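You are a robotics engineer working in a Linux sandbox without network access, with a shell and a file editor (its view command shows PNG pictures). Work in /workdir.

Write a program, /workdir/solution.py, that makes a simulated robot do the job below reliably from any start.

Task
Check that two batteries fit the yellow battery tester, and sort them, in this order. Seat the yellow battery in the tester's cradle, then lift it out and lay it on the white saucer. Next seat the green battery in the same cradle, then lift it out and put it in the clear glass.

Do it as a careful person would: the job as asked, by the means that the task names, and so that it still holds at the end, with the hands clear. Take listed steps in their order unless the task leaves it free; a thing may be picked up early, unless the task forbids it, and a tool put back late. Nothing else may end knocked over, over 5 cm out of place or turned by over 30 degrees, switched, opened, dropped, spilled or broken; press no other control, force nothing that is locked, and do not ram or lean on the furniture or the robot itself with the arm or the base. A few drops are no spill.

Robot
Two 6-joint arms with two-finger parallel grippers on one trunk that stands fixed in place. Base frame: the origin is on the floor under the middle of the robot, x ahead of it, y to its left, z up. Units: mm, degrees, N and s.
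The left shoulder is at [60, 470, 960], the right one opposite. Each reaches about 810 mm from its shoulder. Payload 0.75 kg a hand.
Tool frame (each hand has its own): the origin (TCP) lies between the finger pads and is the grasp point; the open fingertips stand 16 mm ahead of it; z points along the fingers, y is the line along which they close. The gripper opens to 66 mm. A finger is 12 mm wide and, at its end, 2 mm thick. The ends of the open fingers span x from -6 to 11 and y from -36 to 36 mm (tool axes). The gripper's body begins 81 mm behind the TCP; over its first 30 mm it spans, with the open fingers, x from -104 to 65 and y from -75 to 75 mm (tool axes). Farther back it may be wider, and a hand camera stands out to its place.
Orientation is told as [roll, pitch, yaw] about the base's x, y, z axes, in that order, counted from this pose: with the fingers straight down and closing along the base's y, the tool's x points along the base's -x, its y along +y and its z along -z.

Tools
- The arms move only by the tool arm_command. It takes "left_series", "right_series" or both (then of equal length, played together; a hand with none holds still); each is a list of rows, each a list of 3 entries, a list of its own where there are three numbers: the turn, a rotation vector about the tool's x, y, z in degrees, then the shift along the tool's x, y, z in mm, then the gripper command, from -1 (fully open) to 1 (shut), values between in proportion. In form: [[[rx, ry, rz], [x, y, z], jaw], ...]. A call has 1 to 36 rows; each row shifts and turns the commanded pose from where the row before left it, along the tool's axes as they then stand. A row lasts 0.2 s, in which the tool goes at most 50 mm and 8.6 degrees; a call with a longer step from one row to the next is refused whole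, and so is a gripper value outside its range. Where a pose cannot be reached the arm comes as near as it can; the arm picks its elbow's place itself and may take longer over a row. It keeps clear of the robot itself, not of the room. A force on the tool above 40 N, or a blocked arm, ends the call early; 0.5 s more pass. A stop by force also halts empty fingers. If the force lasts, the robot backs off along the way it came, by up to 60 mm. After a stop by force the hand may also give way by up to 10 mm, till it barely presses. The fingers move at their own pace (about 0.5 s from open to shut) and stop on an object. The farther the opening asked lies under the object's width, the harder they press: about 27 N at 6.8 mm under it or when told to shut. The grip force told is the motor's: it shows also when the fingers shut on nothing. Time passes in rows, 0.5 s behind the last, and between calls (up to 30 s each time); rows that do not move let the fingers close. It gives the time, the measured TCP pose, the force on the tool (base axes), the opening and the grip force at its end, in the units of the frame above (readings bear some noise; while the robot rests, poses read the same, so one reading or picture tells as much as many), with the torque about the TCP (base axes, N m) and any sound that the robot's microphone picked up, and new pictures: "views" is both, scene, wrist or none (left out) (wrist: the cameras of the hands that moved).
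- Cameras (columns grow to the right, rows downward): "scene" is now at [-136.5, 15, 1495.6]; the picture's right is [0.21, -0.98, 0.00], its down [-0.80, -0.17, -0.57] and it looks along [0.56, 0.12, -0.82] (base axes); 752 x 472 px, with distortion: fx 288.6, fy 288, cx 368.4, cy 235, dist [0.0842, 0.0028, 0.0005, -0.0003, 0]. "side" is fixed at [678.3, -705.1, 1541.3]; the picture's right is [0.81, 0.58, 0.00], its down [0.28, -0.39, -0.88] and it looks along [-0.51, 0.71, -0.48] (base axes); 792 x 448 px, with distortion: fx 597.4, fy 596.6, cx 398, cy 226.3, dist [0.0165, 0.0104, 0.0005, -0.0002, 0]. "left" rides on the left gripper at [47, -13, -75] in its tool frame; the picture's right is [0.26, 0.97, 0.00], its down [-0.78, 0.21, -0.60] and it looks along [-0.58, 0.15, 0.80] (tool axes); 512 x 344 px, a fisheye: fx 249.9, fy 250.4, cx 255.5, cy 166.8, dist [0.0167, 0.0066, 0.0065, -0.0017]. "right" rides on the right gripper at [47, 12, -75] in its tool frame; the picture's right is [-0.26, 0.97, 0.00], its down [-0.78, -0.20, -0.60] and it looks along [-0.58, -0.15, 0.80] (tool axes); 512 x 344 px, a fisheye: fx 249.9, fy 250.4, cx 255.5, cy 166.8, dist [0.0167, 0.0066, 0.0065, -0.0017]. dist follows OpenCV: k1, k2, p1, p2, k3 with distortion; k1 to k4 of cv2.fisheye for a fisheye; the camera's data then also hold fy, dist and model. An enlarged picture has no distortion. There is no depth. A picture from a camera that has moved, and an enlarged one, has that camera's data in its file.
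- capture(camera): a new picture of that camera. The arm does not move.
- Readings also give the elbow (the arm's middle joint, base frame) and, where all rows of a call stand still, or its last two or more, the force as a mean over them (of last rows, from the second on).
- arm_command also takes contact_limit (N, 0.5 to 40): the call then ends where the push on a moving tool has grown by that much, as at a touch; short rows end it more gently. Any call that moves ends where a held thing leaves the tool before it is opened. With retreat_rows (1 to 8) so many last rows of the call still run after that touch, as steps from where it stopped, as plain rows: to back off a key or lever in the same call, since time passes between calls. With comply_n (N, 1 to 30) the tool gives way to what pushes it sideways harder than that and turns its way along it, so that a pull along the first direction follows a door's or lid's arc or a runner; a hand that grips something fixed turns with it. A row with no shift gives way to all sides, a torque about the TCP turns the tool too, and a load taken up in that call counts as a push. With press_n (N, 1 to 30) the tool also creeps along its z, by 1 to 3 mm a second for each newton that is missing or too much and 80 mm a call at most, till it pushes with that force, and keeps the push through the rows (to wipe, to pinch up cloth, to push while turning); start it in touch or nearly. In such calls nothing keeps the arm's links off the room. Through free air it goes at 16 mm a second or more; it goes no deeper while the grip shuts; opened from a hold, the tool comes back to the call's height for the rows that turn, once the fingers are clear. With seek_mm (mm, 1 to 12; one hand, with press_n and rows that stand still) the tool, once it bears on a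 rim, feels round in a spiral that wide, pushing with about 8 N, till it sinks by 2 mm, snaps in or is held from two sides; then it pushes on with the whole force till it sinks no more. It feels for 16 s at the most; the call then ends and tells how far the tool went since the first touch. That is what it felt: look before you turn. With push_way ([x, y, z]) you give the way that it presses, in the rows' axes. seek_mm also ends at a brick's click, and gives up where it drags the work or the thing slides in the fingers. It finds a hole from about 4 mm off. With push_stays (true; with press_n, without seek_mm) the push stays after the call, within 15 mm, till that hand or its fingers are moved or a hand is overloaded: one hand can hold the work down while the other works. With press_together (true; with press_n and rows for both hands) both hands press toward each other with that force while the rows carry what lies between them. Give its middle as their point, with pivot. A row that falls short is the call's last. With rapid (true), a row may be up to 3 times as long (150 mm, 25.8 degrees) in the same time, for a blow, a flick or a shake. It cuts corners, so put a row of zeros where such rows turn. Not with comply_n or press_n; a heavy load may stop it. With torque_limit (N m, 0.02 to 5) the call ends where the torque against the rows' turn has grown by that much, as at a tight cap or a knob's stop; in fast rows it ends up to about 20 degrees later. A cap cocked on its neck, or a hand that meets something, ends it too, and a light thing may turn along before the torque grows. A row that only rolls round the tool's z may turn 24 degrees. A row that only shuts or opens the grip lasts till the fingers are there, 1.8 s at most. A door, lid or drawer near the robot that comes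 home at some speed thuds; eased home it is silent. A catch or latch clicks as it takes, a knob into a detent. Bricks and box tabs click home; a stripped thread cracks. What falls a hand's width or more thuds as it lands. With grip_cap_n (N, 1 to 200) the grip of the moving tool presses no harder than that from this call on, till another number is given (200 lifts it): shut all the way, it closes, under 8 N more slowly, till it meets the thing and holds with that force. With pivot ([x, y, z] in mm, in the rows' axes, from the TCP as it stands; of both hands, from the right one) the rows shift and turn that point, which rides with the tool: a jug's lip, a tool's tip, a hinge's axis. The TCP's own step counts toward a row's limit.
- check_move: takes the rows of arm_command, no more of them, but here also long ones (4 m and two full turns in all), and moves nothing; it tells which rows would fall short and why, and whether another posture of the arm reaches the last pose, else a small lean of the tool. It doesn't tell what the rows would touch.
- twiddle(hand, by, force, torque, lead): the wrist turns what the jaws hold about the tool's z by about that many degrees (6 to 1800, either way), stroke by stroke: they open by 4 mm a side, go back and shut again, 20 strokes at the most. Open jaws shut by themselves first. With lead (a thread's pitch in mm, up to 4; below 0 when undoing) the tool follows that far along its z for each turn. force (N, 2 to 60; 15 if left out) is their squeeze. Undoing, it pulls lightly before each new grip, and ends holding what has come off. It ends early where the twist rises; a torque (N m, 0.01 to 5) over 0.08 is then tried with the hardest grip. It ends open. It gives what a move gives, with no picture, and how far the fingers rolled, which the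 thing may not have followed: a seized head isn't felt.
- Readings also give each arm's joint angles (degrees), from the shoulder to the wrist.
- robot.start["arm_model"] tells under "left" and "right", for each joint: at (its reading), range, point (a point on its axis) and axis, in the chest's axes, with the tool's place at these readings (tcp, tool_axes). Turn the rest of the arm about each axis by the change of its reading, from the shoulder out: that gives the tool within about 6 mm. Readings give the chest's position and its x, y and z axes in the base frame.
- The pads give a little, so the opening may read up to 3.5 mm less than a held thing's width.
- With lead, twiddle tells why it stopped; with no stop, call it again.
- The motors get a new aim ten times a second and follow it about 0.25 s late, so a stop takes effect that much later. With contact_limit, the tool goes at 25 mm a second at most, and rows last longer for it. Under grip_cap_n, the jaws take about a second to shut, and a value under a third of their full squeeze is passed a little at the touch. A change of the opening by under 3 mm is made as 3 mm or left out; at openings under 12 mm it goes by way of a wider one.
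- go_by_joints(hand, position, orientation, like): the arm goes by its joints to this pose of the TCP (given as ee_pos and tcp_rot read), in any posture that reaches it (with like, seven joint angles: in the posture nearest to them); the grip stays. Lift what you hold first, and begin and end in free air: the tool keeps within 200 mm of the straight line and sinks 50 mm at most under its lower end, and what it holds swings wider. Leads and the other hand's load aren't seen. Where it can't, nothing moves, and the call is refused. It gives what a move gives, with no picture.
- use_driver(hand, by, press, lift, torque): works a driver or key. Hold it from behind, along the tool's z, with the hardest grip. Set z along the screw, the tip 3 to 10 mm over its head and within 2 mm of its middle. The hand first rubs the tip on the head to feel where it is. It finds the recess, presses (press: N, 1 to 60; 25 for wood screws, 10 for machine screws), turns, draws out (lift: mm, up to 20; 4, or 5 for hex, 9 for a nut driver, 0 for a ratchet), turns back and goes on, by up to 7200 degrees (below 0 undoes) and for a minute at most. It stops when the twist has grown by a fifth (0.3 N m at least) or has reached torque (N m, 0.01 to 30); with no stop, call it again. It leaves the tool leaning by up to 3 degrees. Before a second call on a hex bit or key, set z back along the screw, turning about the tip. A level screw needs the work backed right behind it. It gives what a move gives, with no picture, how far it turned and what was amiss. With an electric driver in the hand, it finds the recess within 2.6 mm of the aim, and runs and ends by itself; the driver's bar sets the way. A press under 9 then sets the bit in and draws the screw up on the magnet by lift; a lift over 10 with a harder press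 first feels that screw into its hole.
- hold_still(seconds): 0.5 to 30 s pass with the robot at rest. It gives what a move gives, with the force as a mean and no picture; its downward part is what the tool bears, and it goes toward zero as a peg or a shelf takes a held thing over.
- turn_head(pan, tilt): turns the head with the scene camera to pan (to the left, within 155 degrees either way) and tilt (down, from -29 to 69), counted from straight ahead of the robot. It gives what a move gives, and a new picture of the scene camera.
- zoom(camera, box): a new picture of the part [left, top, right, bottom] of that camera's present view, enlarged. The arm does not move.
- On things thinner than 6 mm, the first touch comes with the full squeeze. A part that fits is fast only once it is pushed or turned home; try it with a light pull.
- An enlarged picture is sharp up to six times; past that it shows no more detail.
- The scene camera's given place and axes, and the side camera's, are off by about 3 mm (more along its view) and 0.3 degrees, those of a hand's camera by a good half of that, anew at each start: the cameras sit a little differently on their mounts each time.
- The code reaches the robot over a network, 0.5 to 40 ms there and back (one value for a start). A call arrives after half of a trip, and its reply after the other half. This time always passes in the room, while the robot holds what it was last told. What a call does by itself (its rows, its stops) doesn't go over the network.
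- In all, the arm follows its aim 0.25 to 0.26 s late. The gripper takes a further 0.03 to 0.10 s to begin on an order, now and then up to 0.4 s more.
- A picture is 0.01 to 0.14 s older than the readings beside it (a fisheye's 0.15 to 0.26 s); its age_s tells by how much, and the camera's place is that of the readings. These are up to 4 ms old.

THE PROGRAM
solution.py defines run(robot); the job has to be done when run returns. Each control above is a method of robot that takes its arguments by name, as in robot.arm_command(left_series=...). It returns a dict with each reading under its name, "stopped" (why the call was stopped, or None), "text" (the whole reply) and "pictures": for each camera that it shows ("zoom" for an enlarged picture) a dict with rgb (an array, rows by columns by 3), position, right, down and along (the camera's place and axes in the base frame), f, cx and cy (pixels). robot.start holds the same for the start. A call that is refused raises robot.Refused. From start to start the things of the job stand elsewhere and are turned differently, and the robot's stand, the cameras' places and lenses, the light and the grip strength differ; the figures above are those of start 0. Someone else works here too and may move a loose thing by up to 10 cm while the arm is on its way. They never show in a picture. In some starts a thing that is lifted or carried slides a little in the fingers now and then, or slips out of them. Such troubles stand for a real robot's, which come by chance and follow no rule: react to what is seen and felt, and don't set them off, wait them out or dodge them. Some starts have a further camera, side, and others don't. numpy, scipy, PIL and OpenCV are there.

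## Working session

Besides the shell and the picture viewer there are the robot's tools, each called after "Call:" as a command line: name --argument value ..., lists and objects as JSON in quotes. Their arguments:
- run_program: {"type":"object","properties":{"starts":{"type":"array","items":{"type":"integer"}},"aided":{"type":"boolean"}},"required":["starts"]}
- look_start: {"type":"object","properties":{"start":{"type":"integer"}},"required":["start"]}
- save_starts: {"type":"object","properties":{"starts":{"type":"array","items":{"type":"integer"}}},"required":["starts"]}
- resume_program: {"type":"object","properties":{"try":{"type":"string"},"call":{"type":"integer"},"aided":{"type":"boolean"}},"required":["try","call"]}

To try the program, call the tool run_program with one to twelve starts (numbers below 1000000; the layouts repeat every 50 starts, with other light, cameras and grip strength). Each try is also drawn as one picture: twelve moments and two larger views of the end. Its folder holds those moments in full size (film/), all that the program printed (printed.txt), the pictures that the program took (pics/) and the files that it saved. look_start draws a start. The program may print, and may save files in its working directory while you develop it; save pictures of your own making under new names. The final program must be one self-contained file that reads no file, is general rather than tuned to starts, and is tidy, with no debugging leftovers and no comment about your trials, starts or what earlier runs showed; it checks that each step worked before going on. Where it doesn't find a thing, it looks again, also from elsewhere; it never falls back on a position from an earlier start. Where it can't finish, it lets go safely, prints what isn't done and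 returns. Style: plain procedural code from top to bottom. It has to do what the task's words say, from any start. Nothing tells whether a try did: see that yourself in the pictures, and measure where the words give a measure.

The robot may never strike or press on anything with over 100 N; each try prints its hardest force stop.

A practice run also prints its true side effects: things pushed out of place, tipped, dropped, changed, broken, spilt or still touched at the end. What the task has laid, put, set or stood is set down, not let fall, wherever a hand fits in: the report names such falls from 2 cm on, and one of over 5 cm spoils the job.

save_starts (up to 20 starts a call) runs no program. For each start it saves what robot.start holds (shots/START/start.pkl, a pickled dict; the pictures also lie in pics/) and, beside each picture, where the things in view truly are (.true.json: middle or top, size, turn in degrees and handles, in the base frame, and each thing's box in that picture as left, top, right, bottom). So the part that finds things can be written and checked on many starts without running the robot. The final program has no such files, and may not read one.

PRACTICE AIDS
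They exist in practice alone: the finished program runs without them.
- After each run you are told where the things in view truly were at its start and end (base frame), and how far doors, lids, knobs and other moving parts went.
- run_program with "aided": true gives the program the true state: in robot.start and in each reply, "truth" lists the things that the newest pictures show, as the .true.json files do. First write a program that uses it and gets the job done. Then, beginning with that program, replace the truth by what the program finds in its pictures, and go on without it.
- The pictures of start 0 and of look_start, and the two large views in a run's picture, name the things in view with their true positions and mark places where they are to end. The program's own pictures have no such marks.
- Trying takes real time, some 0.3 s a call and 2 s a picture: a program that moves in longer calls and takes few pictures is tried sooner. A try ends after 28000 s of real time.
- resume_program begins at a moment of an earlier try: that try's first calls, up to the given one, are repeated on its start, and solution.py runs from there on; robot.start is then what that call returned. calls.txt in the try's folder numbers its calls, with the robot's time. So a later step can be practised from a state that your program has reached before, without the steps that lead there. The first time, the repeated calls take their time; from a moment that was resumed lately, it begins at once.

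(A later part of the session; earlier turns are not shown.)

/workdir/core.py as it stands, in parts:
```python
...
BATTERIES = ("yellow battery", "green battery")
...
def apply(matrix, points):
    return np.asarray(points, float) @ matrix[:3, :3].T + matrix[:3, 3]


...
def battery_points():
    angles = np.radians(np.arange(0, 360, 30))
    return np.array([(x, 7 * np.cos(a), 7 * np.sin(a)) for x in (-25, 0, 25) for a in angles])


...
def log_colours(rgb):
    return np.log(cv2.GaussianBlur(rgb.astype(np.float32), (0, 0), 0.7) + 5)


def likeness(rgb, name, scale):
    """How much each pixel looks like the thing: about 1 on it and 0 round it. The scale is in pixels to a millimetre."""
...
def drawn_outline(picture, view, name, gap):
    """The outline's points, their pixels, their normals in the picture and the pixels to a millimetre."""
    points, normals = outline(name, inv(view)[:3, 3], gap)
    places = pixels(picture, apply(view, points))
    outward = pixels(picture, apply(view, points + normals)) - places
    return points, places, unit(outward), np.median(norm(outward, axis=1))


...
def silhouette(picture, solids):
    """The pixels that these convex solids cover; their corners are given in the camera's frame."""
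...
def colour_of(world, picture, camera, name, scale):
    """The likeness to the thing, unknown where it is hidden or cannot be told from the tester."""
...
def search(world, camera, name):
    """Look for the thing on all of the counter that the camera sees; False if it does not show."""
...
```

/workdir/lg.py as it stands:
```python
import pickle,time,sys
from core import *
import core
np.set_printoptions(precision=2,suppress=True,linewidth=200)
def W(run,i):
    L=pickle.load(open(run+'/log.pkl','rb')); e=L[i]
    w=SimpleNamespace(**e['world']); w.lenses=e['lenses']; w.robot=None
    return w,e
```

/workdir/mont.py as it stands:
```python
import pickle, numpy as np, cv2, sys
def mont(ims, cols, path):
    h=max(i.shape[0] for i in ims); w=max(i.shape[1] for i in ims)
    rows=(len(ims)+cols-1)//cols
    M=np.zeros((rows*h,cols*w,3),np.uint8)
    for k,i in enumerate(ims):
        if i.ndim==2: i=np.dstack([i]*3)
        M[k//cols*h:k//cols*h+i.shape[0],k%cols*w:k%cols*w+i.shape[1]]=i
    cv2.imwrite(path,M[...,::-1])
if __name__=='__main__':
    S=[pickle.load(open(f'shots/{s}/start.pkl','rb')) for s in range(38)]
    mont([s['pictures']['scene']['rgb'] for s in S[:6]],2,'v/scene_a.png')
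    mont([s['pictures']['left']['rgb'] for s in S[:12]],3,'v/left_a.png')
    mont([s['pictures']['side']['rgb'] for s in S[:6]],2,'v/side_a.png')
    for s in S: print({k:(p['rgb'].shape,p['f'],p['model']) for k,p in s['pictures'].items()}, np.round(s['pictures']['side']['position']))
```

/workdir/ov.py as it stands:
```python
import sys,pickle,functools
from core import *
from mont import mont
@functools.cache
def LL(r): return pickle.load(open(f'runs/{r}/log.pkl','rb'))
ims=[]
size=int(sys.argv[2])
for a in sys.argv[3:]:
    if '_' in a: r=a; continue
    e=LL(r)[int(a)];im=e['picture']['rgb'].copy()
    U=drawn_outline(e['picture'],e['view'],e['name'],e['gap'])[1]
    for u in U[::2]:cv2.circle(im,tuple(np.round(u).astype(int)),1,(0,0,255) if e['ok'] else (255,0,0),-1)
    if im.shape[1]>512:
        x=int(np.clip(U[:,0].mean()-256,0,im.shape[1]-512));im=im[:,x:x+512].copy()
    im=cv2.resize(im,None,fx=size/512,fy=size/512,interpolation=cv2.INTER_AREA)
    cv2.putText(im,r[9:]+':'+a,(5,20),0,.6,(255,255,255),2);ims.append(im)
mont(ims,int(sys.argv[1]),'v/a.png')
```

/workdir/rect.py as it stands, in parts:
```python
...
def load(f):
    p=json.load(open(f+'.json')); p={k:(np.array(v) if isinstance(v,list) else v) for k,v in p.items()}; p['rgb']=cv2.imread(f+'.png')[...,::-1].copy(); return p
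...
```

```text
truly, at the start (base frame, mm): rechargeable battery middle [250.0, 43.0, 887.0], turned -109.0 degrees; battery tester cradle top [352.0, 150.0, 898.0], turned 0.0 degrees; saucer middle [292.0, -132.0, 889.0], turned -16.0 degrees; rechargeable battery middle [329.0, 377.0, 887.0], turned 120.0 degrees; water glass middle [446.0, 339.0, 926.0], turned -176.0 degrees; encoder enter key middle [404.0, 443.0, 917.0], slid to -0.0 (shut 0.0, open 2.0); encoder zero key middle [404.0, 468.0, 917.0], slid to -0.0 (shut 0.0, open 2.0); encoder nine key middle [427.0, 443.0, 917.0], slid to -0.0 (shut 0.0, open 2.0); encoder clear key middle [404.0, 493.0, 917.0], slid to -0.0 (shut 0.0, open 2.0); encoder eight key middle [427.0, 468.0, 917.0], slid to -0.0 (shut 0.0, open 2.0); returned key card middle [278.0, 460.0, 880.0], turned -98.0 degrees; encoder six key middle [450.0, 443.0, 917.0], slid to -0.0 (shut 0.0, open 2.0); encoder seven key middle [427.0, 493.0, 917.0], slid to -0.0 (shut 0.0, open 2.0); encoder five key middle [450.0, 468.0, 917.0], slid to -0.0 (shut 0.0, open 2.0); encoder three key middle [473.0, 443.0, 917.0], slid to -0.0 (shut 0.0, open 2.0); encoder four key middle [450.0, 493.0, 917.0], slid to -0.0 (shut 0.0, open 2.0)
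truly, at the end (base frame, mm): rechargeable battery middle [292.0, -132.0, 892.0], turned -161.0 degrees; battery tester cradle top [356.0, 149.0, 898.0], turned 0.0 degrees; saucer middle [292.0, -132.0, 889.0], turned -16.0 degrees; rechargeable battery middle [446.0, 339.0, 897.0], turned 76.0 degrees; water glass middle [446.0, 339.0, 926.0], turned -176.0 degrees; encoder enter key middle [404.0, 443.0, 917.0], slid to -0.0 (shut 0.0, open 2.0); encoder nine key middle [427.0, 443.0, 917.0], slid to -0.0 (shut 0.0, open 2.0); encoder zero key middle [404.0, 468.0, 917.0], slid to -0.0 (shut 0.0, open 2.0); encoder eight key middle [427.0, 468.0, 917.0], slid to -0.0 (shut 0.0, open 2.0); encoder six key middle [450.0, 443.0, 917.0], slid to -0.0 (shut 0.0, open 2.0); encoder clear key middle [404.0, 493.0, 917.0], slid to -0.0 (shut 0.0, open 2.0); encoder five key middle [450.0, 468.0, 917.0], slid to -0.0 (shut 0.0, open 2.0); returned key card middle [278.0, 460.0, 880.0], turned -98.0 degrees; encoder seven key middle [427.0, 493.0, 917.0], slid to -0.0 (shut 0.0, open 2.0); encoder three key middle [473.0, 443.0, 917.0], slid to -0.0 (shut 0.0, open 2.0); encoder four key middle [450.0, 493.0, 917.0], slid to -0.0 (shut 0.0, open 2.0)
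truly, parts that move: encoder enter key slides from 0 (shut) to 2 (open) mm: -0 at the start, -0 to -0 on the way, -0 at the end; encoder zero key slides from 0 (shut) to 2 (open) mm: -0 at the start, -0 to -0 on the way, -0 at the end; encoder nine key slides from 0 (shut) to 2 (open) mm: -0 at the start, -0 to -0 on the way, -0 at the end; encoder clear key slides from 0 (shut) to 2 (open) mm: -0 at the start, -0 to -0 on the way, -0 at the end; encoder eight key slides from 0 (shut) to 2 (open) mm: -0 at the start, -0 to -0 on the way, -0 at the end; encoder six key slides from 0 (shut) to 2 (open) mm: -0 at the start, -0 to -0 on the way, -0 at the end; encoder seven key slides from 0 (shut) to 2 (open) mm: -0 at the start, -0 to -0 on the way, -0 at the end; encoder five key slides from 0 (shut) to 2 (open) mm: -0 at the start, -0 to -0 on the way, -0 at the end
Done

start 1824: the program ran to its end; ended at 150 s after 112 calls; force stops 0; side effects: none; picture: runs/017_start1824/film.png
truly, at the start (base frame, mm): rechargeable battery middle [271.0, 158.0, 887.0], turned 158.0 degrees; battery tester cradle top [352.0, 200.0, 898.0], turned 0.0 degrees; saucer middle [370.0, -80.0, 889.0], turned 29.0 degrees; rechargeable battery middle [260.0, 369.0, 887.0], turned 16.0 degrees; water glass middle [441.0, 351.0, 926.0], turned 94.0 degrees; returned key card middle [278.0, 510.0, 880.0], turned -98.0 degrees; encoder enter key middle [404.0, 493.0, 917.0], slid to -0.0 (shut 0.0, open 2.0); encoder zero key middle [404.0, 518.0, 917.0], slid to -0.0 (shut 0.0, open 2.0); encoder nine key middle [427.0, 493.0, 917.0], slid to -0.0 (shut 0.0, open 2.0); battery test button middle [392.0, 200.0, 900.0], slid to -0.0 (shut 0.0, open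 2.0); battery tester middle [390.0, 200.0, 893.0], turned -90.0 degrees; encoder eight key middle [427.0, 518.0, 917.0], slid to -0.0 (shut 0.0, open 2.0); encoder clear key middle [404.0, 543.0, 917.0], slid to -0.0 (shut 0.0, open 2.0); encoder six key middle [450.0, 493.0, 917.0], slid to -0.0 (shut 0.0, open 2.0); encoder seven key middle [427.0, 543.0, 917.0], slid to -0.0 (shut 0.0, open 2.0); encoder five key middle [450.0, 518.0, 917.0], slid to -0.0 (shut 0.0, open 2.0)
truly, at the end (base frame, mm): rechargeable battery middle [371.0, -85.0, 892.0], turned -150.0 degrees; battery tester cradle top [352.0, 200.0, 898.0], turned 0.0 degrees; saucer middle [370.0, -80.0, 889.0], turned 29.0 degrees; rechargeable battery middle [443.0, 351.0, 899.0], turned 126.0 degrees; water glass middle [441.0, 351.0, 926.0], turned 94.0 degrees; encoder enter key middle [404.0, 493.0, 917.0], slid to -0.0 (shut 0.0, open 2.0); encoder nine key middle [427.0, 493.0, 917.0], slid to -0.0 (shut 0.0, open 2.0); encoder zero key middle [404.0, 518.0, 917.0], slid to -0.0 (shut 0.0, open 2.0); battery test button middle [392.0, 200.0, 900.0], slid to -0.0 (shut 0.0, open 2.0); encoder six key middle [450.0, 493.0, 917.0], slid to -0.0 (shut 0.0, open 2.0); encoder eight key middle [427.0, 518.0, 917.0], slid to -0.0 (shut 0.0, open 2.0); battery tester middle [390.0, 200.0, 893.0], turned -90.0 degrees; returned key card middle [278.0, 510.0, 880.0], turned -98.0 degrees; encoder clear key middle [404.0, 543.0, 917.0], slid to -0.0 (shut 0.0, open 2.0); encoder three key middle [473.0, 493.0, 917.0], slid to -0.0 (shut 0.0, open 2.0); encoder five key middle [450.0, 518.0, 917.0], slid to -0.0 (shut 0.0, open 2.0)
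truly, parts that move: encoder enter key slides from 0 (shut) to 2 (open) mm: -0 at the start, -0 to -0 on the way, -0 at the end; encoder zero key slides from 0 (shut) to 2 (open) mm: -0 at the start, -0 to -0 on the way, -0 at the end; encoder nine key slides from 0 (shut) to 2 (open) mm: -0 at the start, -0 to -0 on the way, -0 at the end; battery test button slides from 0 (shut) to 2 (open) mm: -0 at the start, -0 to -0 on the way, -0 at the end; encoder eight key slides from 0 (shut) to 2 (open) mm: -0 at the start, -0 to -0 on the way, -0 at the end; encoder clear key slides from 0 (shut) to 2 (open) mm: -0 at the start, -0 to -0 on the way, -0 at the end; encoder six key slides from 0 (shut) to 2 (open) mm: -0 at the start, -0 to -0 on the way, -0 at the end; encoder seven key slides from 0 (shut) to 2 (open) mm: -0 at the start, -0 to -0 on the way, -0 at the end
Done

start 1925: the program ran to its end; ended at 154 s after 124 calls; force stops 0; side effects: none; picture: runs/017_start1925/film.png
truly, at the start (base frame, mm): rechargeable battery middle [293.0, 32.0, 887.0], turned 170.0 degrees; battery tester cradle top [352.0, 150.0, 898.0], turned 0.0 degrees; saucer middle [428.0, -1.0, 889.0], turned 17.0 degrees; rechargeable battery middle [319.0, 256.0, 887.0], turned 91.0 degrees; water glass middle [439.0, 260.0, 926.0], turned -65.0 degrees; encoder enter key middle [404.0, 443.0, 917.0], slid to -0.0 (shut 0.0, open 2.0); battery test button middle [392.0, 150.0, 900.0], slid to -0.0 (shut 0.0, open 2.0); encoder nine key middle [427.0, 443.0, 917.0], slid to -0.0 (shut 0.0, open 2.0); encoder zero key middle [404.0, 468.0, 917.0], slid to -0.0 (shut 0.0, open 2.0); battery tester middle [390.0, 150.0, 893.0], turned -90.0 degrees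; encoder six key middle [450.0, 443.0, 917.0], slid to -0.0 (shut 0.0, open 2.0); encoder eight key middle [427.0, 468.0, 917.0], slid to -0.0 (shut 0.0, open 2.0); returned key card middle [278.0, 460.0, 880.0], turned -98.0 degrees; encoder clear key middle [404.0, 493.0, 917.0], slid to -0.0 (shut 0.0, open 2.0); encoder three key middle [473.0, 443.0, 917.0], slid to -0.0 (shut 0.0, open 2.0); encoder five key middle [450.0, 468.0, 917.0], slid to -0.0 (shut 0.0, open 2.0)
truly, at the end (base frame, mm): rechargeable battery middle [428.0, -1.0, 892.0], turned -141.0 degrees; battery tester cradle top [351.0, 148.0, 898.0], turned 2.0 degrees; saucer middle [428.0, -1.0, 889.0], turned 17.0 degrees; rechargeable battery middle [439.0, 259.0, 898.0], turned 112.0 degrees; water glass middle [440.0, 260.0, 926.0], turned -65.0 degrees; encoder enter key middle [404.0, 443.0, 917.0], slid to -0.0 (shut 0.0, open 2.0); encoder nine key middle [427.0, 443.0, 917.0], slid to -0.0 (shut 0.0, open 2.0); encoder zero key middle [404.0, 468.0, 917.0], slid to -0.0 (shut 0.0, open 2.0); encoder eight key middle [427.0, 468.0, 917.0], slid to -0.0 (shut 0.0, open 2.0); encoder six key middle [450.0, 443.0, 917.0], slid to -0.0 (shut 0.0, open 2.0); encoder clear key middle [404.0, 493.0, 917.0], slid to -0.0 (shut 0.0, open 2.0); returned key card middle [278.0, 460.0, 880.0], turned -98.0 degrees; encoder five key middle [450.0, 468.0, 917.0], slid to -0.0 (shut 0.0, open 2.0); encoder seven key middle [427.0, 493.0, 917.0], slid to -0.0 (shut 0.0, open 2.0); encoder three key middle [473.0, 443.0, 917.0], slid to -0.0 (shut 0.0, open 2.0); encoder four key middle [450.0, 493.0, 917.0], slid to -0.0 (shut 0.0, open 2.0)
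truly, parts that move: encoder enter key slides from 0 (shut) to 2 (open) mm: -0 at the start, -0 to -0 on the way, -0 at the end; battery test button slides from 0 (shut) to 2 (open) mm: -0 at the start, -0 to -0 on the way, -0 at the end; encoder nine key slides from 0 (shut) to 2 (open) mm: -0 at the start, -0 to -0 on the way, -0 at the end; encoder zero key slides from 0 (shut) to 2 (open) mm: -0 at the start, -0 to -0 on the way, -0 at the end; encoder six key slides from 0 (shut) to 2 (open) mm: -0 at the start, -0 to -0 on the way, -0 at the end; encoder eight key slides from 0 (shut) to 2 (open) mm: -0 at the start, -0 to -0 on the way, -0 at the end; encoder clear key slides from 0 (shut) to 2 (open) mm: -0 at the start, -0 to -0 on the way, -0 at the end; encoder three key slides from 0 (shut) to 2 (open) mm: -0 at the start, -0 to -0 on the way, -0 at the end
Done

start 2026: the program ran to its end; ended at 168 s after 121 calls; force stops 0; side effects: none; picture: runs/017_start2026/film.png
truly, at the start (base frame, mm): rechargeable battery middle [297.0, 55.0, 887.0], turned 173.0 degrees; battery tester cradle top [402.0, 150.0, 898.0], turned 0.0 degrees; saucer middle [459.0, 6.0, 889.0], turned -91.0 degrees; rechargeable battery middle [434.0, 321.0, 887.0], turned 130.0 degrees; water glass middle [352.0, 339.0, 926.0], turned 24.0 degrees; returned key card middle [328.0, 460.0, 880.0], turned -98.0 degrees; encoder enter key middle [454.0, 443.0, 917.0], slid to -0.0 (shut 0.0, open 2.0); encoder zero key middle [454.0, 468.0, 917.0], slid to -0.0 (shut 0.0, open 2.0); encoder nine key middle [477.0, 443.0, 917.0], slid to -0.0 (shut 0.0, open 2.0); encoder clear key middle [454.0, 493.0, 917.0], slid to -0.0 (shut 0.0, open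 2.0); encoder eight key middle [477.0, 468.0, 917.0], slid to -0.0 (shut 0.0, open 2.0); encoder six key middle [500.0, 443.0, 917.0], slid to -0.0 (shut 0.0, open 2.0); encoder seven key middle [477.0, 493.0, 917.0], slid to -0.0 (shut 0.0, open 2.0); encoder five key middle [500.0, 468.0, 917.0], slid to -0.0 (shut 0.0, open 2.0); encoder three key middle [523.0, 443.0, 917.0], slid to -0.0 (shut 0.0, open 2.0); battery test button middle [442.0, 150.0, 900.0], slid to -0.0 (shut 0.0, open 2.0)
truly, at the end (base frame, mm): rechargeable battery middle [462.0, 0.0, 892.0], turned -141.0 degrees; battery tester cradle top [401.0, 150.0, 898.0], turned -1.0 degrees; saucer middle [459.0, 6.0, 889.0], turned -91.0 degrees; rechargeable battery middle [352.0, 339.0, 900.0], turned 59.0 degrees; water glass middle [352.0, 339.0, 926.0], turned 25.0 degrees; encoder enter key middle [454.0, 443.0, 917.0], slid to -0.0 (shut 0.0, open 2.0); returned key card middle [328.0, 460.0, 880.0], turned -98.0 degrees; encoder zero key middle [454.0, 468.0, 917.0], slid to -0.0 (shut 0.0, open 2.0); encoder nine key middle [477.0, 443.0, 917.0], slid to -0.0 (shut 0.0, open 2.0); encoder clear key middle [454.0, 493.0, 917.0], slid to -0.0 (shut 0.0, open 2.0); encoder eight key middle [477.0, 468.0, 917.0], slid to -0.0 (shut 0.0, open 2.0); encoder six key middle [500.0, 443.0, 917.0], slid to -0.0 (shut 0.0, open 2.0); encoder seven key middle [477.0, 493.0, 917.0], slid to -0.0 (shut 0.0, open 2.0); encoder five key middle [500.0, 468.0, 917.0], slid to -0.0 (shut 0.0, open 2.0); encoder three key middle [523.0, 443.0, 917.0], slid to -0.0 (shut 0.0, open 2.0); encoder four key middle [500.0, 493.0, 917.0], slid to -0.0 (shut 0.0, open 2.0)
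truly, parts that move: encoder enter key slides from 0 (shut) to 2 (open) mm: -0 at the start, -0 to -0 on the way, -0 at the end; encoder zero key slides from 0 (shut) to 2 (open) mm: -0 at the start, -0 to -0 on the way, -0 at the end; encoder nine key slides from 0 (shut) to 2 (open) mm: -0 at the start, -0 to -0 on the way, -0 at the end; encoder clear key slides from 0 (shut) to 2 (open) mm: -0 at the start, -0 to -0 on the way, -0 at the end; encoder eight key slides from 0 (shut) to 2 (open) mm: -0 at the start, -0 to -0 on the way, -0 at the end; encoder six key slides from 0 (shut) to 2 (open) mm: -0 at the start, -0 to -0 on the way, -0 at the end; encoder seven key slides from 0 (shut) to 2 (open) mm: -0 at the start, -0 to -0 on the way, -0 at the end; encoder five key slides from 0 (shut) to 2 (open) mm: -0 at the start, -0 to -0 on the way, -0 at the end
Done

start 2128: the program ran to its end; ended at 155 s after 121 calls; force stops 0; side effects: none; picture: runs/017_start2128/film.png
truly, at the start (base frame, mm): rechargeable battery middle [281.0, 141.0, 887.0], turned 160.0 degrees; battery tester cradle top [352.0, 200.0, 898.0], turned 0.0 degrees; saucer middle [358.0, -73.0, 889.0], turned -39.0 degrees; rechargeable battery middle [254.0, 302.0, 887.0], turned -1.0 degrees; water glass middle [358.0, 353.0, 926.0], turned 178.0 degrees; encoder enter key middle [404.0, 493.0, 917.0], slid to -0.0 (shut 0.0, open 2.0); battery test button middle [392.0, 200.0, 900.0], slid to -0.0 (shut 0.0, open 2.0); returned key card middle [278.0, 510.0, 880.0], turned -98.0 degrees; encoder nine key middle [427.0, 493.0, 917.0], slid to -0.0 (shut 0.0, open 2.0); encoder zero key middle [404.0, 518.0, 917.0], slid to -0.0 (shut 0.0, open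 2.0); battery tester middle [390.0, 200.0, 893.0], turned -90.0 degrees; encoder eight key middle [427.0, 518.0, 917.0], slid to -0.0 (shut 0.0, open 2.0); encoder six key middle [450.0, 493.0, 917.0], slid to -0.0 (shut 0.0, open 2.0); encoder clear key middle [404.0, 543.0, 917.0], slid to -0.0 (shut 0.0, open 2.0); encoder five key middle [450.0, 518.0, 917.0], slid to -0.0 (shut 0.0, open 2.0); encoder seven key middle [427.0, 543.0, 917.0], slid to -0.0 (shut 0.0, open 2.0)
truly, at the end (base frame, mm): rechargeable battery middle [354.0, -62.0, 892.0], turned -150.0 degrees; battery tester cradle top [359.0, 200.0, 898.0], turned 0.0 degrees; saucer middle [358.0, -73.0, 889.0], turned -39.0 degrees; rechargeable battery middle [361.0, 356.0, 901.0], turned 136.0 degrees; water glass middle [358.0, 353.0, 926.0], turned 179.0 degrees; encoder enter key middle [404.0, 493.0, 917.0], slid to -0.0 (shut 0.0, open 2.0); encoder nine key middle [427.0, 493.0, 917.0], slid to -0.0 (shut 0.0, open 2.0); encoder zero key middle [404.0, 518.0, 917.0], slid to -0.0 (shut 0.0, open 2.0); battery test button middle [399.0, 200.0, 900.0], slid to -0.0 (shut 0.0, open 2.0); encoder six key middle [450.0, 493.0, 917.0], slid to -0.0 (shut 0.0, open 2.0); encoder eight key middle [427.0, 518.0, 917.0], slid to -0.0 (shut 0.0, open 2.0); battery tester middle [397.0, 200.0, 893.0], turned -90.0 degrees; returned key card middle [278.0, 510.0, 880.0], turned -98.0 degrees; encoder clear key middle [404.0, 543.0, 917.0], slid to -0.0 (shut 0.0, open 2.0); encoder three key middle [473.0, 493.0, 917.0], slid to -0.0 (shut 0.0, open 2.0); encoder five key middle [450.0, 518.0, 917.0], slid to -0.0 (shut 0.0, open 2.0)
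truly, parts that move: encoder enter key slides from 0 (shut) to 2 (open) mm: -0 at the start, -0 to -0 on the way, -0 at the end; battery test button slides from 0 (shut) to 2 (open) mm: -0 at the start, -0 to -0 on the way, -0 at the end; encoder nine key slides from 0 (shut) to 2 (open) mm: -0 at the start, -0 to -0 on the way, -0 at the end; encoder zero key slides from 0 (shut) to 2 (open) mm: -0 at the start, -0 to -0 on the way, -0 at the end; encoder eight key slides from 0 (shut) to 2 (open) mm: -0 at the start, -0 to -0 on the way, -0 at the end; encoder six key slides from 0 (shut) to 2 (open) mm: -0 at the start, -0 to -0 on the way, -0 at the end; encoder clear key slides from 0 (shut) to 2 (open) mm: -0 at the start, -0 to -0 on the way, -0 at the end; encoder five key slides from 0 (shut) to 2 (open) mm: -0 at the start, -0 to -0 on the way, -0 at the end
Done

start 2229: the program ran to its end; ended at 160 s after 118 calls; force stops 0; side effects: none; picture: runs/017_start2229/film.png
truly, at the start (base frame, mm): rechargeable battery middle [321.0, 131.0, 887.0], turned -127.0 degrees; battery tester cradle top [402.0, 200.0, 898.0], turned 0.0 degrees; saucer middle [386.0, -84.0, 889.0], turned -104.0 degrees; rechargeable battery middle [313.0, 293.0, 887.0], turned 95.0 degrees; water glass middle [393.0, 311.0, 926.0], turned 120.0 degrees; battery test button middle [442.0, 200.0, 900.0], slid to -0.0 (shut 0.0, open 2.0); battery tester middle [440.0, 200.0, 893.0], turned -90.0 degrees; encoder enter key middle [454.0, 493.0, 917.0], slid to -0.0 (shut 0.0, open 2.0); returned key card middle [328.0, 510.0, 880.0], turned -98.0 degrees; encoder nine key middle [477.0, 493.0, 917.0], slid to -0.0 (shut 0.0, open 2.0); encoder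 zero key middle [454.0, 518.0, 917.0], slid to -0.0 (shut 0.0, open 2.0); encoder six key middle [500.0, 493.0, 917.0], slid to -0.0 (shut 0.0, open 2.0); encoder eight key middle [477.0, 518.0, 917.0], slid to -0.0 (shut 0.0, open 2.0); encoder clear key middle [454.0, 543.0, 917.0], slid to -0.0 (shut 0.0, open 2.0); encoder three key middle [523.0, 493.0, 917.0], slid to -0.0 (shut 0.0, open 2.0); encoder five key middle [500.0, 518.0, 917.0], slid to -0.0 (shut 0.0, open 2.0)
truly, at the end (base frame, mm): rechargeable battery middle [383.0, -84.0, 892.0], turned 30.0 degrees; battery tester cradle top [402.0, 199.0, 898.0], turned 0.0 degrees; saucer middle [386.0, -84.0, 889.0], turned -104.0 degrees; rechargeable battery middle [393.0, 310.0, 898.0], turned 123.0 degrees; water glass middle [393.0, 311.0, 926.0], turned 120.0 degrees; encoder enter key middle [454.0, 493.0, 917.0], slid to -0.0 (shut 0.0, open 2.0); returned key card middle [328.0, 510.0, 880.0], turned -98.0 degrees; encoder nine key middle [477.0, 493.0, 917.0], slid to -0.0 (shut 0.0, open 2.0); encoder zero key middle [454.0, 518.0, 917.0], slid to -0.0 (shut 0.0, open 2.0); battery test button middle [442.0, 200.0, 900.0], slid to -0.0 (shut 0.0, open 2.0); battery tester middle [440.0, 200.0, 893.0], turned -90.0 degrees; encoder eight key middle [477.0, 518.0, 917.0], slid to -0.0 (shut 0.0, open 2.0); encoder six key middle [500.0, 493.0, 917.0], slid to -0.0 (shut 0.0, open 2.0); encoder clear key middle [454.0, 543.0, 917.0], slid to -0.0 (shut 0.0, open 2.0); encoder five key middle [500.0, 518.0, 917.0], slid to -0.0 (shut 0.0, open 2.0); encoder seven key middle [477.0, 543.0, 917.0], slid to -0.0 (shut 0.0, open 2.0)
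truly, parts that move: battery test button slides from 0 (shut) to 2 (open) mm: -0 at the start, -0 to -0 on the way, -0 at the end; encoder enter key slides from 0 (shut) to 2 (open) mm: -0 at the start, -0 to -0 on the way, -0 at the end; encoder nine key slides from 0 (shut) to 2 (open) mm: -0 at the start, -0 to -0 on the way, -0 at the end; encoder zero key slides from 0 (shut) to 2 (open) mm: -0 at the start, -0 to -0 on the way, -0 at the end; encoder six key slides from 0 (shut) to 2 (open) mm: -0 at the start, -0 to -0 on the way, -0 at the end; encoder eight key slides from 0 (shut) to 2 (open) mm: -0 at the start, -0 to -0 on the way, -0 at the end; encoder clear key slides from 0 (shut) to 2 (open) mm: -0 at the start, -0 to -0 on the way, -0 at the end; encoder three key slides from 0 (shut) to 2 (open) mm: -0 at the start, -0 to -0 on the way, -0 at the end
Done
```

```bash
cd /workdir && grep -v '^    J' runs/017_start1505/log.txt | sed -n 1,48p | cut -c1-190; echo; grep -v '^    J' runs/017_start1610/log.txt | awk '/pick \[.left., .green battery., 35/{p=1} p' | grep -v -E 'fingers|scene' | cut -c1-150 | head -40
```

```text
>> search ['scene', 'tester'] call 1
  M0 scene tester ok share 0.96 chi 2 d [-7.2 -1.9  6.  -0.2  0.1  0.2] at [352.6 202.8 898. ] err 
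>> search ['scene', 'saucer'] call 4
  M1 scene saucer ok share 1.00 chi 2 d [ 7.7 -1.6 -7.7  0.1 -0.3 -0. ] at [402.1 -63.  880. ] err 
>> search ['scene', 'glass'] call 6
  M2 scene glass ok share 0.72 chi 3 d [ 3.1  1.4 -1.   0.2 -1.3  0.1] at [386.4 351.5 880. ] err 
>> search ['scene', 'yellow battery'] call 8
  M3 scene yellow battery ok share 1.00 chi 0 d [ 3.6 -0.3 -0.6  0.  -0.4  1.7] at [418.4  84.6 886.9] err 
>> search ['scene', 'green battery'] call 10
  M4 scene green battery ok share 0.83 chi 1 d [-1.   3.   2.6  0.   0.4  2.9] at [252.6 343.1 886.9] err 
>> stand_back ['right'] call 12
  M5 left fingers ok share 0.72 chi 3 d [ 2.4 -2.4  0.6  0.1  0.1 -0.1] at  err [0. 0. 0. 0. 0. 0.]
>> travel ['left'] call 13
  M6 scene tester ok share 0.97 chi 1 d [-1.2 -0.5  1.5 -0.1  0.2 -0. ] at [351.2 202.7 898. ] err 
  M7 left fingers ok share 0.99 chi 0 d [ 0.1 -0.  -0.2  0.1 -0.1 -0. ] at  err [-0. -0. -0. -0. -0. -0.]
  M8 left tester ok share 0.91 chi 6 d [11.6  1.8 -0.8  2.3 -2.9  2.1] at [351.4 201.3 898. ] err [-1.3 -0.4  0.5  3.4  0.6 -3.3]
>> travel ['left'] call 16
  M9 scene tester ok share 0.97 chi 1 d [-0.7 -0.3  0.9 -0.1  0.1 -0. ] at [351.5 201.4 898. ] err 
  M10 left fingers ok share 1.00 chi 0 d [ 0.1 -0.  -0.   0.1 -0.  -0. ] at  err [-1.3 -0.4  0.5  3.4  0.6 -3.3]
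  M11 left tester ok share 0.92 chi 2 d [-0.1 -1.  -0.2  0.4 -0.3 -0. ] at [351.6 201.  898. ] err [-1.6 -0.5  0.7  3.8  0.4 -3.7]
>> sort_battery ['left', 'yellow battery', 'saucer'] call 19
  M12 scene yellow battery ok share 1.00 chi 0 d [ 0.3 -0.1 -0.5  0.  -0.3 -0. ] at [418.7  83.3 886.9] err 
  M13 scene glass ok share 0.78 chi 2 d [ 2.   2.1 -3.2  0.3 -0.8  0.1] at [386.1 350.  880. ] err 
>> pick ['left', 'yellow battery', 0] call 21
  choose left [   0.    0. -100.] [  47.5   38.2   63.6   -0.    78.2 -110.9] reach 544
  gap 27.0 -> 27.0 F 0.0
>> travel ['left'] call 22
  M14 left fingers ok share 0.97 chi 0 d [ 0.1  0.  -0.1  0.1 -0.1  0. ] at  err [-1.6 -0.5  0.7  3.9  0.4 -3.7]
  M15 left yellow battery FAIL share 0.00 chi 0 d [ 0.  0. -0. -0.  0.  0.] at [418.6  83.3 886.9] err [-1.6 -0.5  0.7  3.9  0.4 -3.7]
  M16 scene tester ok share 0.96 chi 0 d [-0.5 -0.1  0.7 -0.   0.1  0. ] at [351.6 201.  898. ] err 
  M17 scene yellow battery FAIL share 0.00 chi 0 d [ 0. -0. -0. -0. -0.  0.] at [418.7  83.3 886.9] err 
  M18 left yellow battery FAIL share 0.00 chi 0 d [0. 0. 0. 0. 0. 0.] at [418.7  83.3 886.9] err [-1.6 -0.5  0.7  3.9  0.4 -3.7]
>> search ['scene', 'yellow battery'] call 27
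  M19 scene yellow battery FAIL share 0.38 chi 6 d [14.5  1.9 -0.8 -0.   0.   0.7] at [ 383.  -157.   886.9] err 
  M20 scene yellow battery ok share 0.52 chi 3 d [11.3  0.2  0.5 -0.  -0.1  0.9] at [ 587.8 -229.5  886.9] err 
Trying again: the yellow battery was not where it had been seen
>> recover ['left'] call 30
>> sort_battery ['left', 'yellow battery', 'saucer'] call 30
  M21 scene glass ok share 0.88 chi 2 d [ 2.4  1.1 -2.3  0.3 -1.1  0.2] at [387.2 349.8 880. ] err 
>> pick ['left', 'yellow battery', 0] call 31
Trying again: the place is out of reach
>> recover ['left'] call 31
>> sort_battery ['left', 'yellow battery', 'saucer'] call 31
>> pick ['left', 'yellow battery', 0] call 31
Trying again: the place is out of reach
>> recover ['left'] call 31
>> sort_battery ['left', 'yellow battery', 'saucer'] call 31
>> pick ['left', 'yellow battery', 0] call 31

>> pick ['left', 'green battery', 35] call 87
  choose left [ -0.  57. -82.] [ 54.6  33.8  74.1 -19.6 101.3 146. ] reach 517
>> travel ['left'] call 87
  M52 left tester ok share 0.82 chi 0 d [-0.5 -0.   0.2  0.1  0.   0.1] at [349.9 197.4 898.3] err [-0.8 -0.6  0.4  2.8 -0.5 -0.7]
  go [350.  179.5 921.1] miss [-1.2  0.3 -0.8] tilt [1.3 1.1 0.1] F 4 c90
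  M54 left tester ok share 0.78 chi 1 d [ 0.2 -0.3  0.1  0.1  0.2  0.1] at [350.  197.3 898.3] err [-0.8 -0.6  0.4  2.8 -0.5 -0.7]
  go [350.1 179.4 921.9] miss [ 0.1 -0.1 -0.5] tilt [ 1.   0.9 -0. ] F 5 c92
  go [350.1 179.4 906.1] miss [-0.5  0.4 -3.9] tilt [ 0.2  0.3 -0.2] F 13 c93
  gap 0 -> 12.4 F 32.6
  go [350.5 179.  940. ] miss [0.6 1.8 3.6] tilt [2.  1.5 0.3] F 12 c95
>> put_in_glass ['left', 'green battery'] call 96
  M56 left green battery FAIL share 0.74 chi 43 d [10.5  3.9 -9.   0.1  5.5  4.6] at [-8.2  0.  25.9] err [-0.8 -0.6  0.4  2.8 -0.5 -0.7]
  M57 left green battery ok share 0.56 chi 31 d [10.4  4.2 -9.5  0.3  7.3  5.1] at [-5.9  0.8 29.3] err [-0.8 -0.6  0.4  2.8 -0.5 -0.6]
  choose left [   2.   -8. -100.] [ 28.6 -23.2 133.5   3.9  66.3 132.1] reach 293
>> travel ['left'] call 98
  go [ 349.8  177.2 1033.1] miss [-0.8  1.3  0.1] tilt [ 0.2  0.4 -0. ] F 24 c99
  M58 left glass ok share 1.00 chi 6 d [-1.6 -2.1 -1.5  0.4 -0.8 -0.1] at [255.4 350.1 880. ] err [-0.9 -0.5  0.2  2.5 -0.4 -0.7]
  M59 left green battery ok share 1.17 chi 16 d [11.6  2.7 -3.   0.1 -3.5  1.5] at [-8.   1.4 32. ] err [-0.9 -0.5  0.2  2.5 -0.4 -0.6]
  go [ 257.2  343.3 1017.1] miss [-0.3  0.6  5.8] tilt [-0.8 -0.6  0. ] F 7 c102
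  M60 left glass ok share 0.99 chi 2 d [-0.7 -0.1 -0.5  0.2 -0.7 -0.1] at [255.3 349.9 880. ] err [-0.9 -0.5  0.2  2.5 -0.4 -0.6]
  M61 left green battery ok share 1.21 chi 8 d [ 8.3  2.1 -3.   0.  -0.9  1.2] at [-9.2  1.9 33.7] err [-0.9 -0.5  0.2  2.5 -0.4 -0.6]
>> recover ['left'] call 103
>> sort_battery ['left', 'green battery', 'glass'] call 103
>> put_in_glass ['left', 'green battery'] call 104
  M63 left green battery ok share 0.58 chi 6 d [ 7.3  1.7 -2.6  0.  -1.7  0.6] at [-10.3   2.3  35.2] err [-0.9 -0.5  0.2  2.5 -0.4 -0.6]
  choose left [  5. -17. -98.] [ 25.9 -24.9 135.1   8.4  63.5 127.5] reach 285
>> travel ['left'] call 105
  go [ 257.8  342.6 1040.5] miss [ 1.8 -2.2 -4.4] tilt [0.6 0.7 0.2] F 9 c106
  M64 left glass ok share 1.00 chi 1 d [-0.5 -1.5 -0.4 -0.2 -0.7  0.1] at [255.9 350.4 880. ] err [-0.9 -0.4  0.1  2.3 -0.4 -0.7]
  M65 left green battery ok share 1.08 chi 4 d [ 5.   1.5 -2.3  0.1  0.4  0.6] at [-10.7   2.5  36. ] err [-0.9 -0.4  0.1  2.3 -0.4 -0.7]
  go [ 258.7  339.7 1024.5] miss [-0.5  1.4 -0.8] tilt [-0.   0.1  0.2] F 7 c109
  M66 left glass ok share 1.00 chi 1 d [-0.   0.2 -0.4  0.1 -0.9 -0. ] at [255.8 350.3 880. ] err [-0.9 -0.4  0.1  2.4 -0.3 -0.6]
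  M67 left green battery ok share 1.12 chi 4 d [ 5.8  1.4 -2.6  0.1 -0.5  0.2] at [-11.1   2.8  36.9] err [-0.9 -0.4  0.1  2.4 -0.3 -0.6]
  go [258.6 339.6 960.9] miss [ 0.4 -1.9  5.2] tilt [-0.7 -1.  -0.4] F 7 c111
  M68 left glass ok share 0.99 chi 1 d [ 0.1 -0.   0.1 -0.  -0.7 -0.2] at [255.8 350.3 880. ] err [-1.  -0.3  0.1  2.4 -0.3 -0.6]
  M69 left green battery ok share 1.04 chi 4 d [ 5.8  1.3 -2.7  0.  -0.6  0.3] at [-11.6   3.   37.8] err [-1.  -0.3  0.1  2.4 -0.3 -0.6]
  go [258.6 339.6 955.7] miss [ 0.8  0.4 -0.3] tilt [-0.9 -0.5  0.3] F 2 c113
  go [258.6 339.6 945.9] miss [-0.9  0.8  0.9] tilt [-2.  -2.4  0. ] F 4 c114
>> let_go ['left', 'green battery', 18.5] call 114
   RELEASE mid [252.7 349.  917.6] low 895.0 axis [-26.  65. -71.] toolz [  0. -14. -99.]
```

```bash
cd /workdir && python ov.py 3 500 017_start1610 56 59 69 017_start1505 19 20 12
```

```text
(no output)
```

View /workdir/v/a.png

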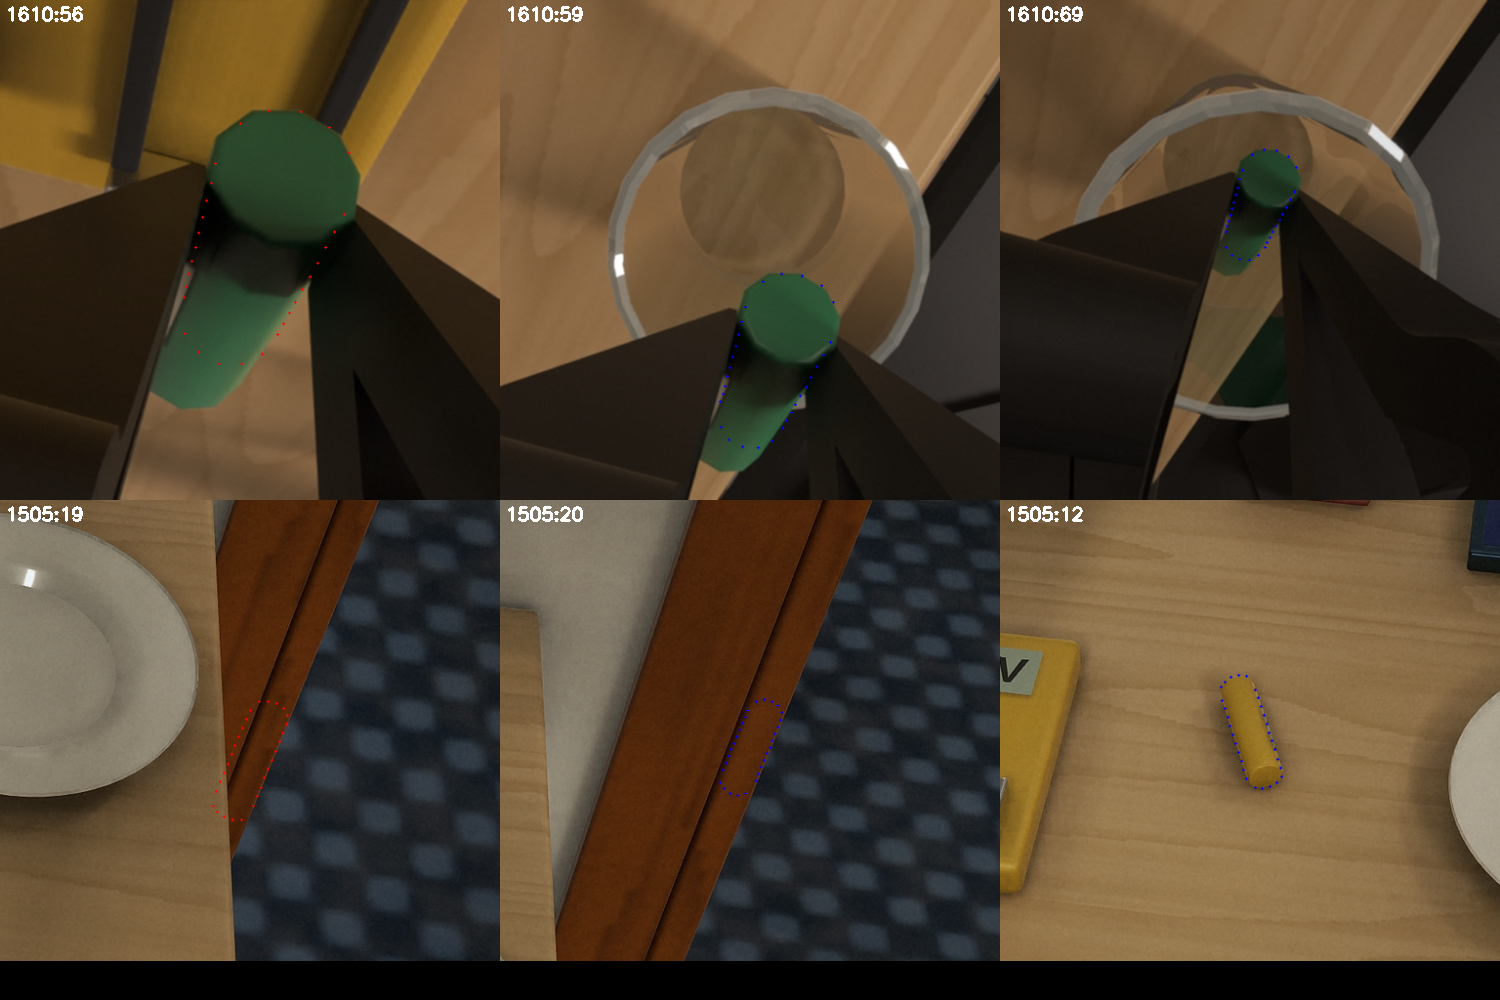

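```bash
cd /workdir && cat > t2.py <<'E'
from lg import *
import glob
rows=[];held=[]
for r in sorted(glob.glob('runs/01[4-7]*')):
    L=pickle.load(open(r+'/log.pkl','rb'))
    nominal=None
    for i,e in enumerate(L):
        w=e['world']
        if not w['holder']: nominal=None
        elif nominal is None: nominal=w['frames'][list(w['holder'])[0]]
        if e['name'] not in BATTERIES: continue
        if e['name'] in w['holder']:
            held.append((r,i,e,nominal));continue
        p=e['picture']
        m=cv2.erode(silhouette(p,[apply(e['view'],battery_points())]).astype(np.uint8),np.ones((9,9)))>0
        if m.sum()<20: continue
        lc=log_colours(p['rgb'])[m]; lk=likeness(p['rgb'],e['name'],1)[m]
        rows.append((r[5:],i,e['camera'],e['name'][0],e['ok'],np.median(lc[:,0]-lc[:,1]),np.percentile(lc[:,0]-lc[:,1],90),np.median(lc[:,1]-lc[:,2]),lk.mean()))
pickle.dump(held,open('held.pkl','wb'))
for n in 'yg':
  for cam in ('scene','left'):
    a=np.array([x[5:] for x in rows if x[3]==n and x[4] and x[2]==cam])
    print(n,cam,len(a)); print(np.percentile(a,[0,3,50,97,100],axis=0).T)
print([ (x[0],x[1],x[3],round(float(x[-1]),2)) for x in rows if x[4] and x[-1]<.6])
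print(len(held))
E
python t2.py; cat sh.py | head -20; for n in yellow green; do grep -h -E "scene $n battery ok" runs/01[4-7]*/log.txt | awk '{print $7}' | sort -n | head -12 | tr '\n' ' '; echo; done
```

```text
y scene 153
[[0.11 0.17 0.27 0.34 0.67]
 [0.14 0.19 0.3  0.37 0.7 ]
 [0.66 0.83 1.   1.08 1.09]
 [0.39 0.54 0.83 1.04 1.06]]
y left 93
[[0.14 0.22 0.27 0.33 0.35]
 [0.22 0.25 0.3  0.36 0.37]
 [0.28 0.81 0.97 1.08 1.12]
 [0.39 0.56 0.81 0.97 1.  ]]
g scene 108
[[-0.73 -0.68 -0.57 -0.47 -0.43]
 [-0.5  -0.46 -0.26  0.1   0.15]
 [ 0.29  0.33  0.41  0.46  0.47]
 [ 0.69  0.77  0.92  0.98  0.99]]
g left 70
[[-0.64 -0.62 -0.52 -0.41 -0.39]
 [-0.42 -0.39 -0.23 -0.04 -0.01]
 [ 0.33  0.35  0.41  0.47  0.48]
 [ 0.77  0.8   0.9   0.96  0.97]]
[('015_start21', 43, 'y', 0.58), ('015_start33', 36, 'y', 0.52), ('015_start9', 37, 'y', 0.57), ('016_start1020', 37, 'y', 0.59), ('016_start1230', 40, 'y', 0.58), ('016_start212', 24, 'y', 0.6), ('016_start212', 36, 'y', 0.51), ('016_start616', 38, 'y', 0.6), ('016_start717', 37, 'y', 0.55), ('016_start919', 26, 'y', 0.59), ('016_start919', 28, 'y', 0.58), ('016_start919', 48, 'y', 0.39), ('016_start919', 78, 'y', 0.57), ('017_start1300', 38, 'y', 0.56), ('017_start1403', 36, 'y', 0.57), ('017_start1505', 20, 'y', 0.39), ('017_start1824', 36, 'y', 0.45), ('017_start1824', 66, 'y', 0.5), ('017_start2026', 36, 'y', 0.43), ('017_start2026', 66, 'y', 0.56), ('017_start2128', 36, 'y', 0.58)]
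247
import re,glob,sys,collections,numpy as np
D=collections.defaultdict(list)
for r in sys.argv[1:]:
  for f in glob.glob(f'runs/{r}_*/log.txt'):
    for l in open(f):
        m=re.match(r'\s+M(\d+) (\w+) (.*?) (ok|FAIL) share ([\d.]+) chi (\d+)',l)
        if m: D[m[2],m[3]].append((float(m[5]),int(m[6]),m[4],f[5:-8].replace('start','')+':'+m[1]))
for k,v in sorted(D.items()):
    ok=sorted(x for x in v if x[2]=='ok')
    print(k,len(v),'share',np.percentile([x[0] for x in ok],[10,50]).round(2),[(x[0],x[3]) for x in ok[:2]],'chi',[(x[1],x[3]) for x in sorted(ok,key=lambda x:-x[1])[:2]],'FAIL',[(x[0],x[1],x[3]) for x in v if x[2]!='ok'][:6],len(v)-len(ok))
0.50 0.50 0.52 0.52 0.58 0.62 0.65 0.65 0.65 0.67 0.67 0.67 
0.68 0.68 0.68 0.75 0.75 0.76 0.77 0.77 0.77 0.77 0.78 0.78 
```

```bash
cd /workdir && grep -E "scene yellow battery ok share 0\.(5|6[0-5])" runs/01[4-7]*/log.txt | cut -c1-130; cat > t3.py <<'E'
from lg import *
from mont import mont
import re,subprocess
ims=[]
for l in subprocess.getoutput('grep -E "scene yellow battery ok share 0\\.(5|6[0-2])" runs/01[4-7]*/log.txt').split('\n'):
    run=l.split('/log')[0]; i=int(re.search(r'M(\d+)',l)[1])
    w,e=W(run,i)
    sc=drawn_outline(e['picture'],e['expected'],e['name'],e['gap'])[3]
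    c=colour_of(w,e['picture'],e['camera'],e['name'],sc)
    im=np.dstack([np.nan_to_num(c,nan=.5)*230,np.nan_to_num(c)*230,np.nan_to_num(c)*230]).clip(0,255).astype(np.uint8)
    U=drawn_outline(e['picture'],e['view'],e['name'],e['gap'])[1]
    x,y=np.clip(U.mean(0).astype(int)-110,0,None)
    for u in U:cv2.circle(im,tuple(np.round(u).astype(int)),0,(0,0,255),-1)
    ims.append(np.vstack([e['picture']['rgb'][y:y+220,x:x+220],im[y:y+220,x:x+220]]))
mont(ims,6,'v/a.png')
E
python t3.py
```

```text
runs/014_start2/log.txt:  M26 scene yellow battery ok share 0.62 chi 0 d [ 1.9 -1.7 -1.9 -0.   0.   0.1] at [359.3 146.1 904.9] er
runs/014_start4/log.txt:  M26 scene yellow battery ok share 0.65 chi 0 d [ 1.  -0.3  0.4 -0.  -0.   0.2] at [352.9 202.2 904.9] er
runs/015_start33/log.txt:  M36 scene yellow battery ok share 0.50 chi 5 d [ 1.4 -9.3 -1.5 -0.   0.1  2.8] at [ 345.9 -170.4  891.9
runs/015_start37/log.txt:  M36 scene yellow battery ok share 0.52 chi 1 d [ 2.5 -4.3 -2.1 -0.   0.   1.3] at [ 457.4 -114.   891.9
runs/016_start212/log.txt:  M36 scene yellow battery ok share 0.50 chi 1 d [ 5.6 -0.2 -1.6 -0.   0.   0.5] at [335.2 -27.  891.9] 
runs/016_start212/log.txt:  M66 scene yellow battery ok share 0.58 chi 1 d [ 2.1 -2.  -4.1  0.   0.1 -0. ] at [335.4 -28.5 891.9] 
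runs/017_start1505/log.txt:  M20 scene yellow battery ok share 0.52 chi 3 d [11.3  0.2  0.5 -0.  -0.1  0.9] at [ 587.8 -229.5  886
runs/017_start1824/log.txt:  M24 scene yellow battery ok share 0.65 chi 0 d [-2.2  2.2 -1.9  0.  -0.   0.1] at [355.4 203.5 904.9]
runs/017_start2026/log.txt:  M36 scene yellow battery ok share 0.65 chi 3 d [ 3.6 -7.7 -3.  -0.  -0.  -0.2] at [461.1  -2.5 891.9]Traceback (most recent call last):
  File "/workdir/t3.py", line 9, in <module>
    c=colour_of(w,e['picture'],e['camera'],e['name'],sc)
  File "/workdir/core.py", line 464, in colour_of
    comparable = camera == "scene" and (camera, "tester") in world.just_seen
                                                             ^^^^^^^^^^^^^^^
AttributeError: 'types.SimpleNamespace' object has no attribute 'just_seen'
```

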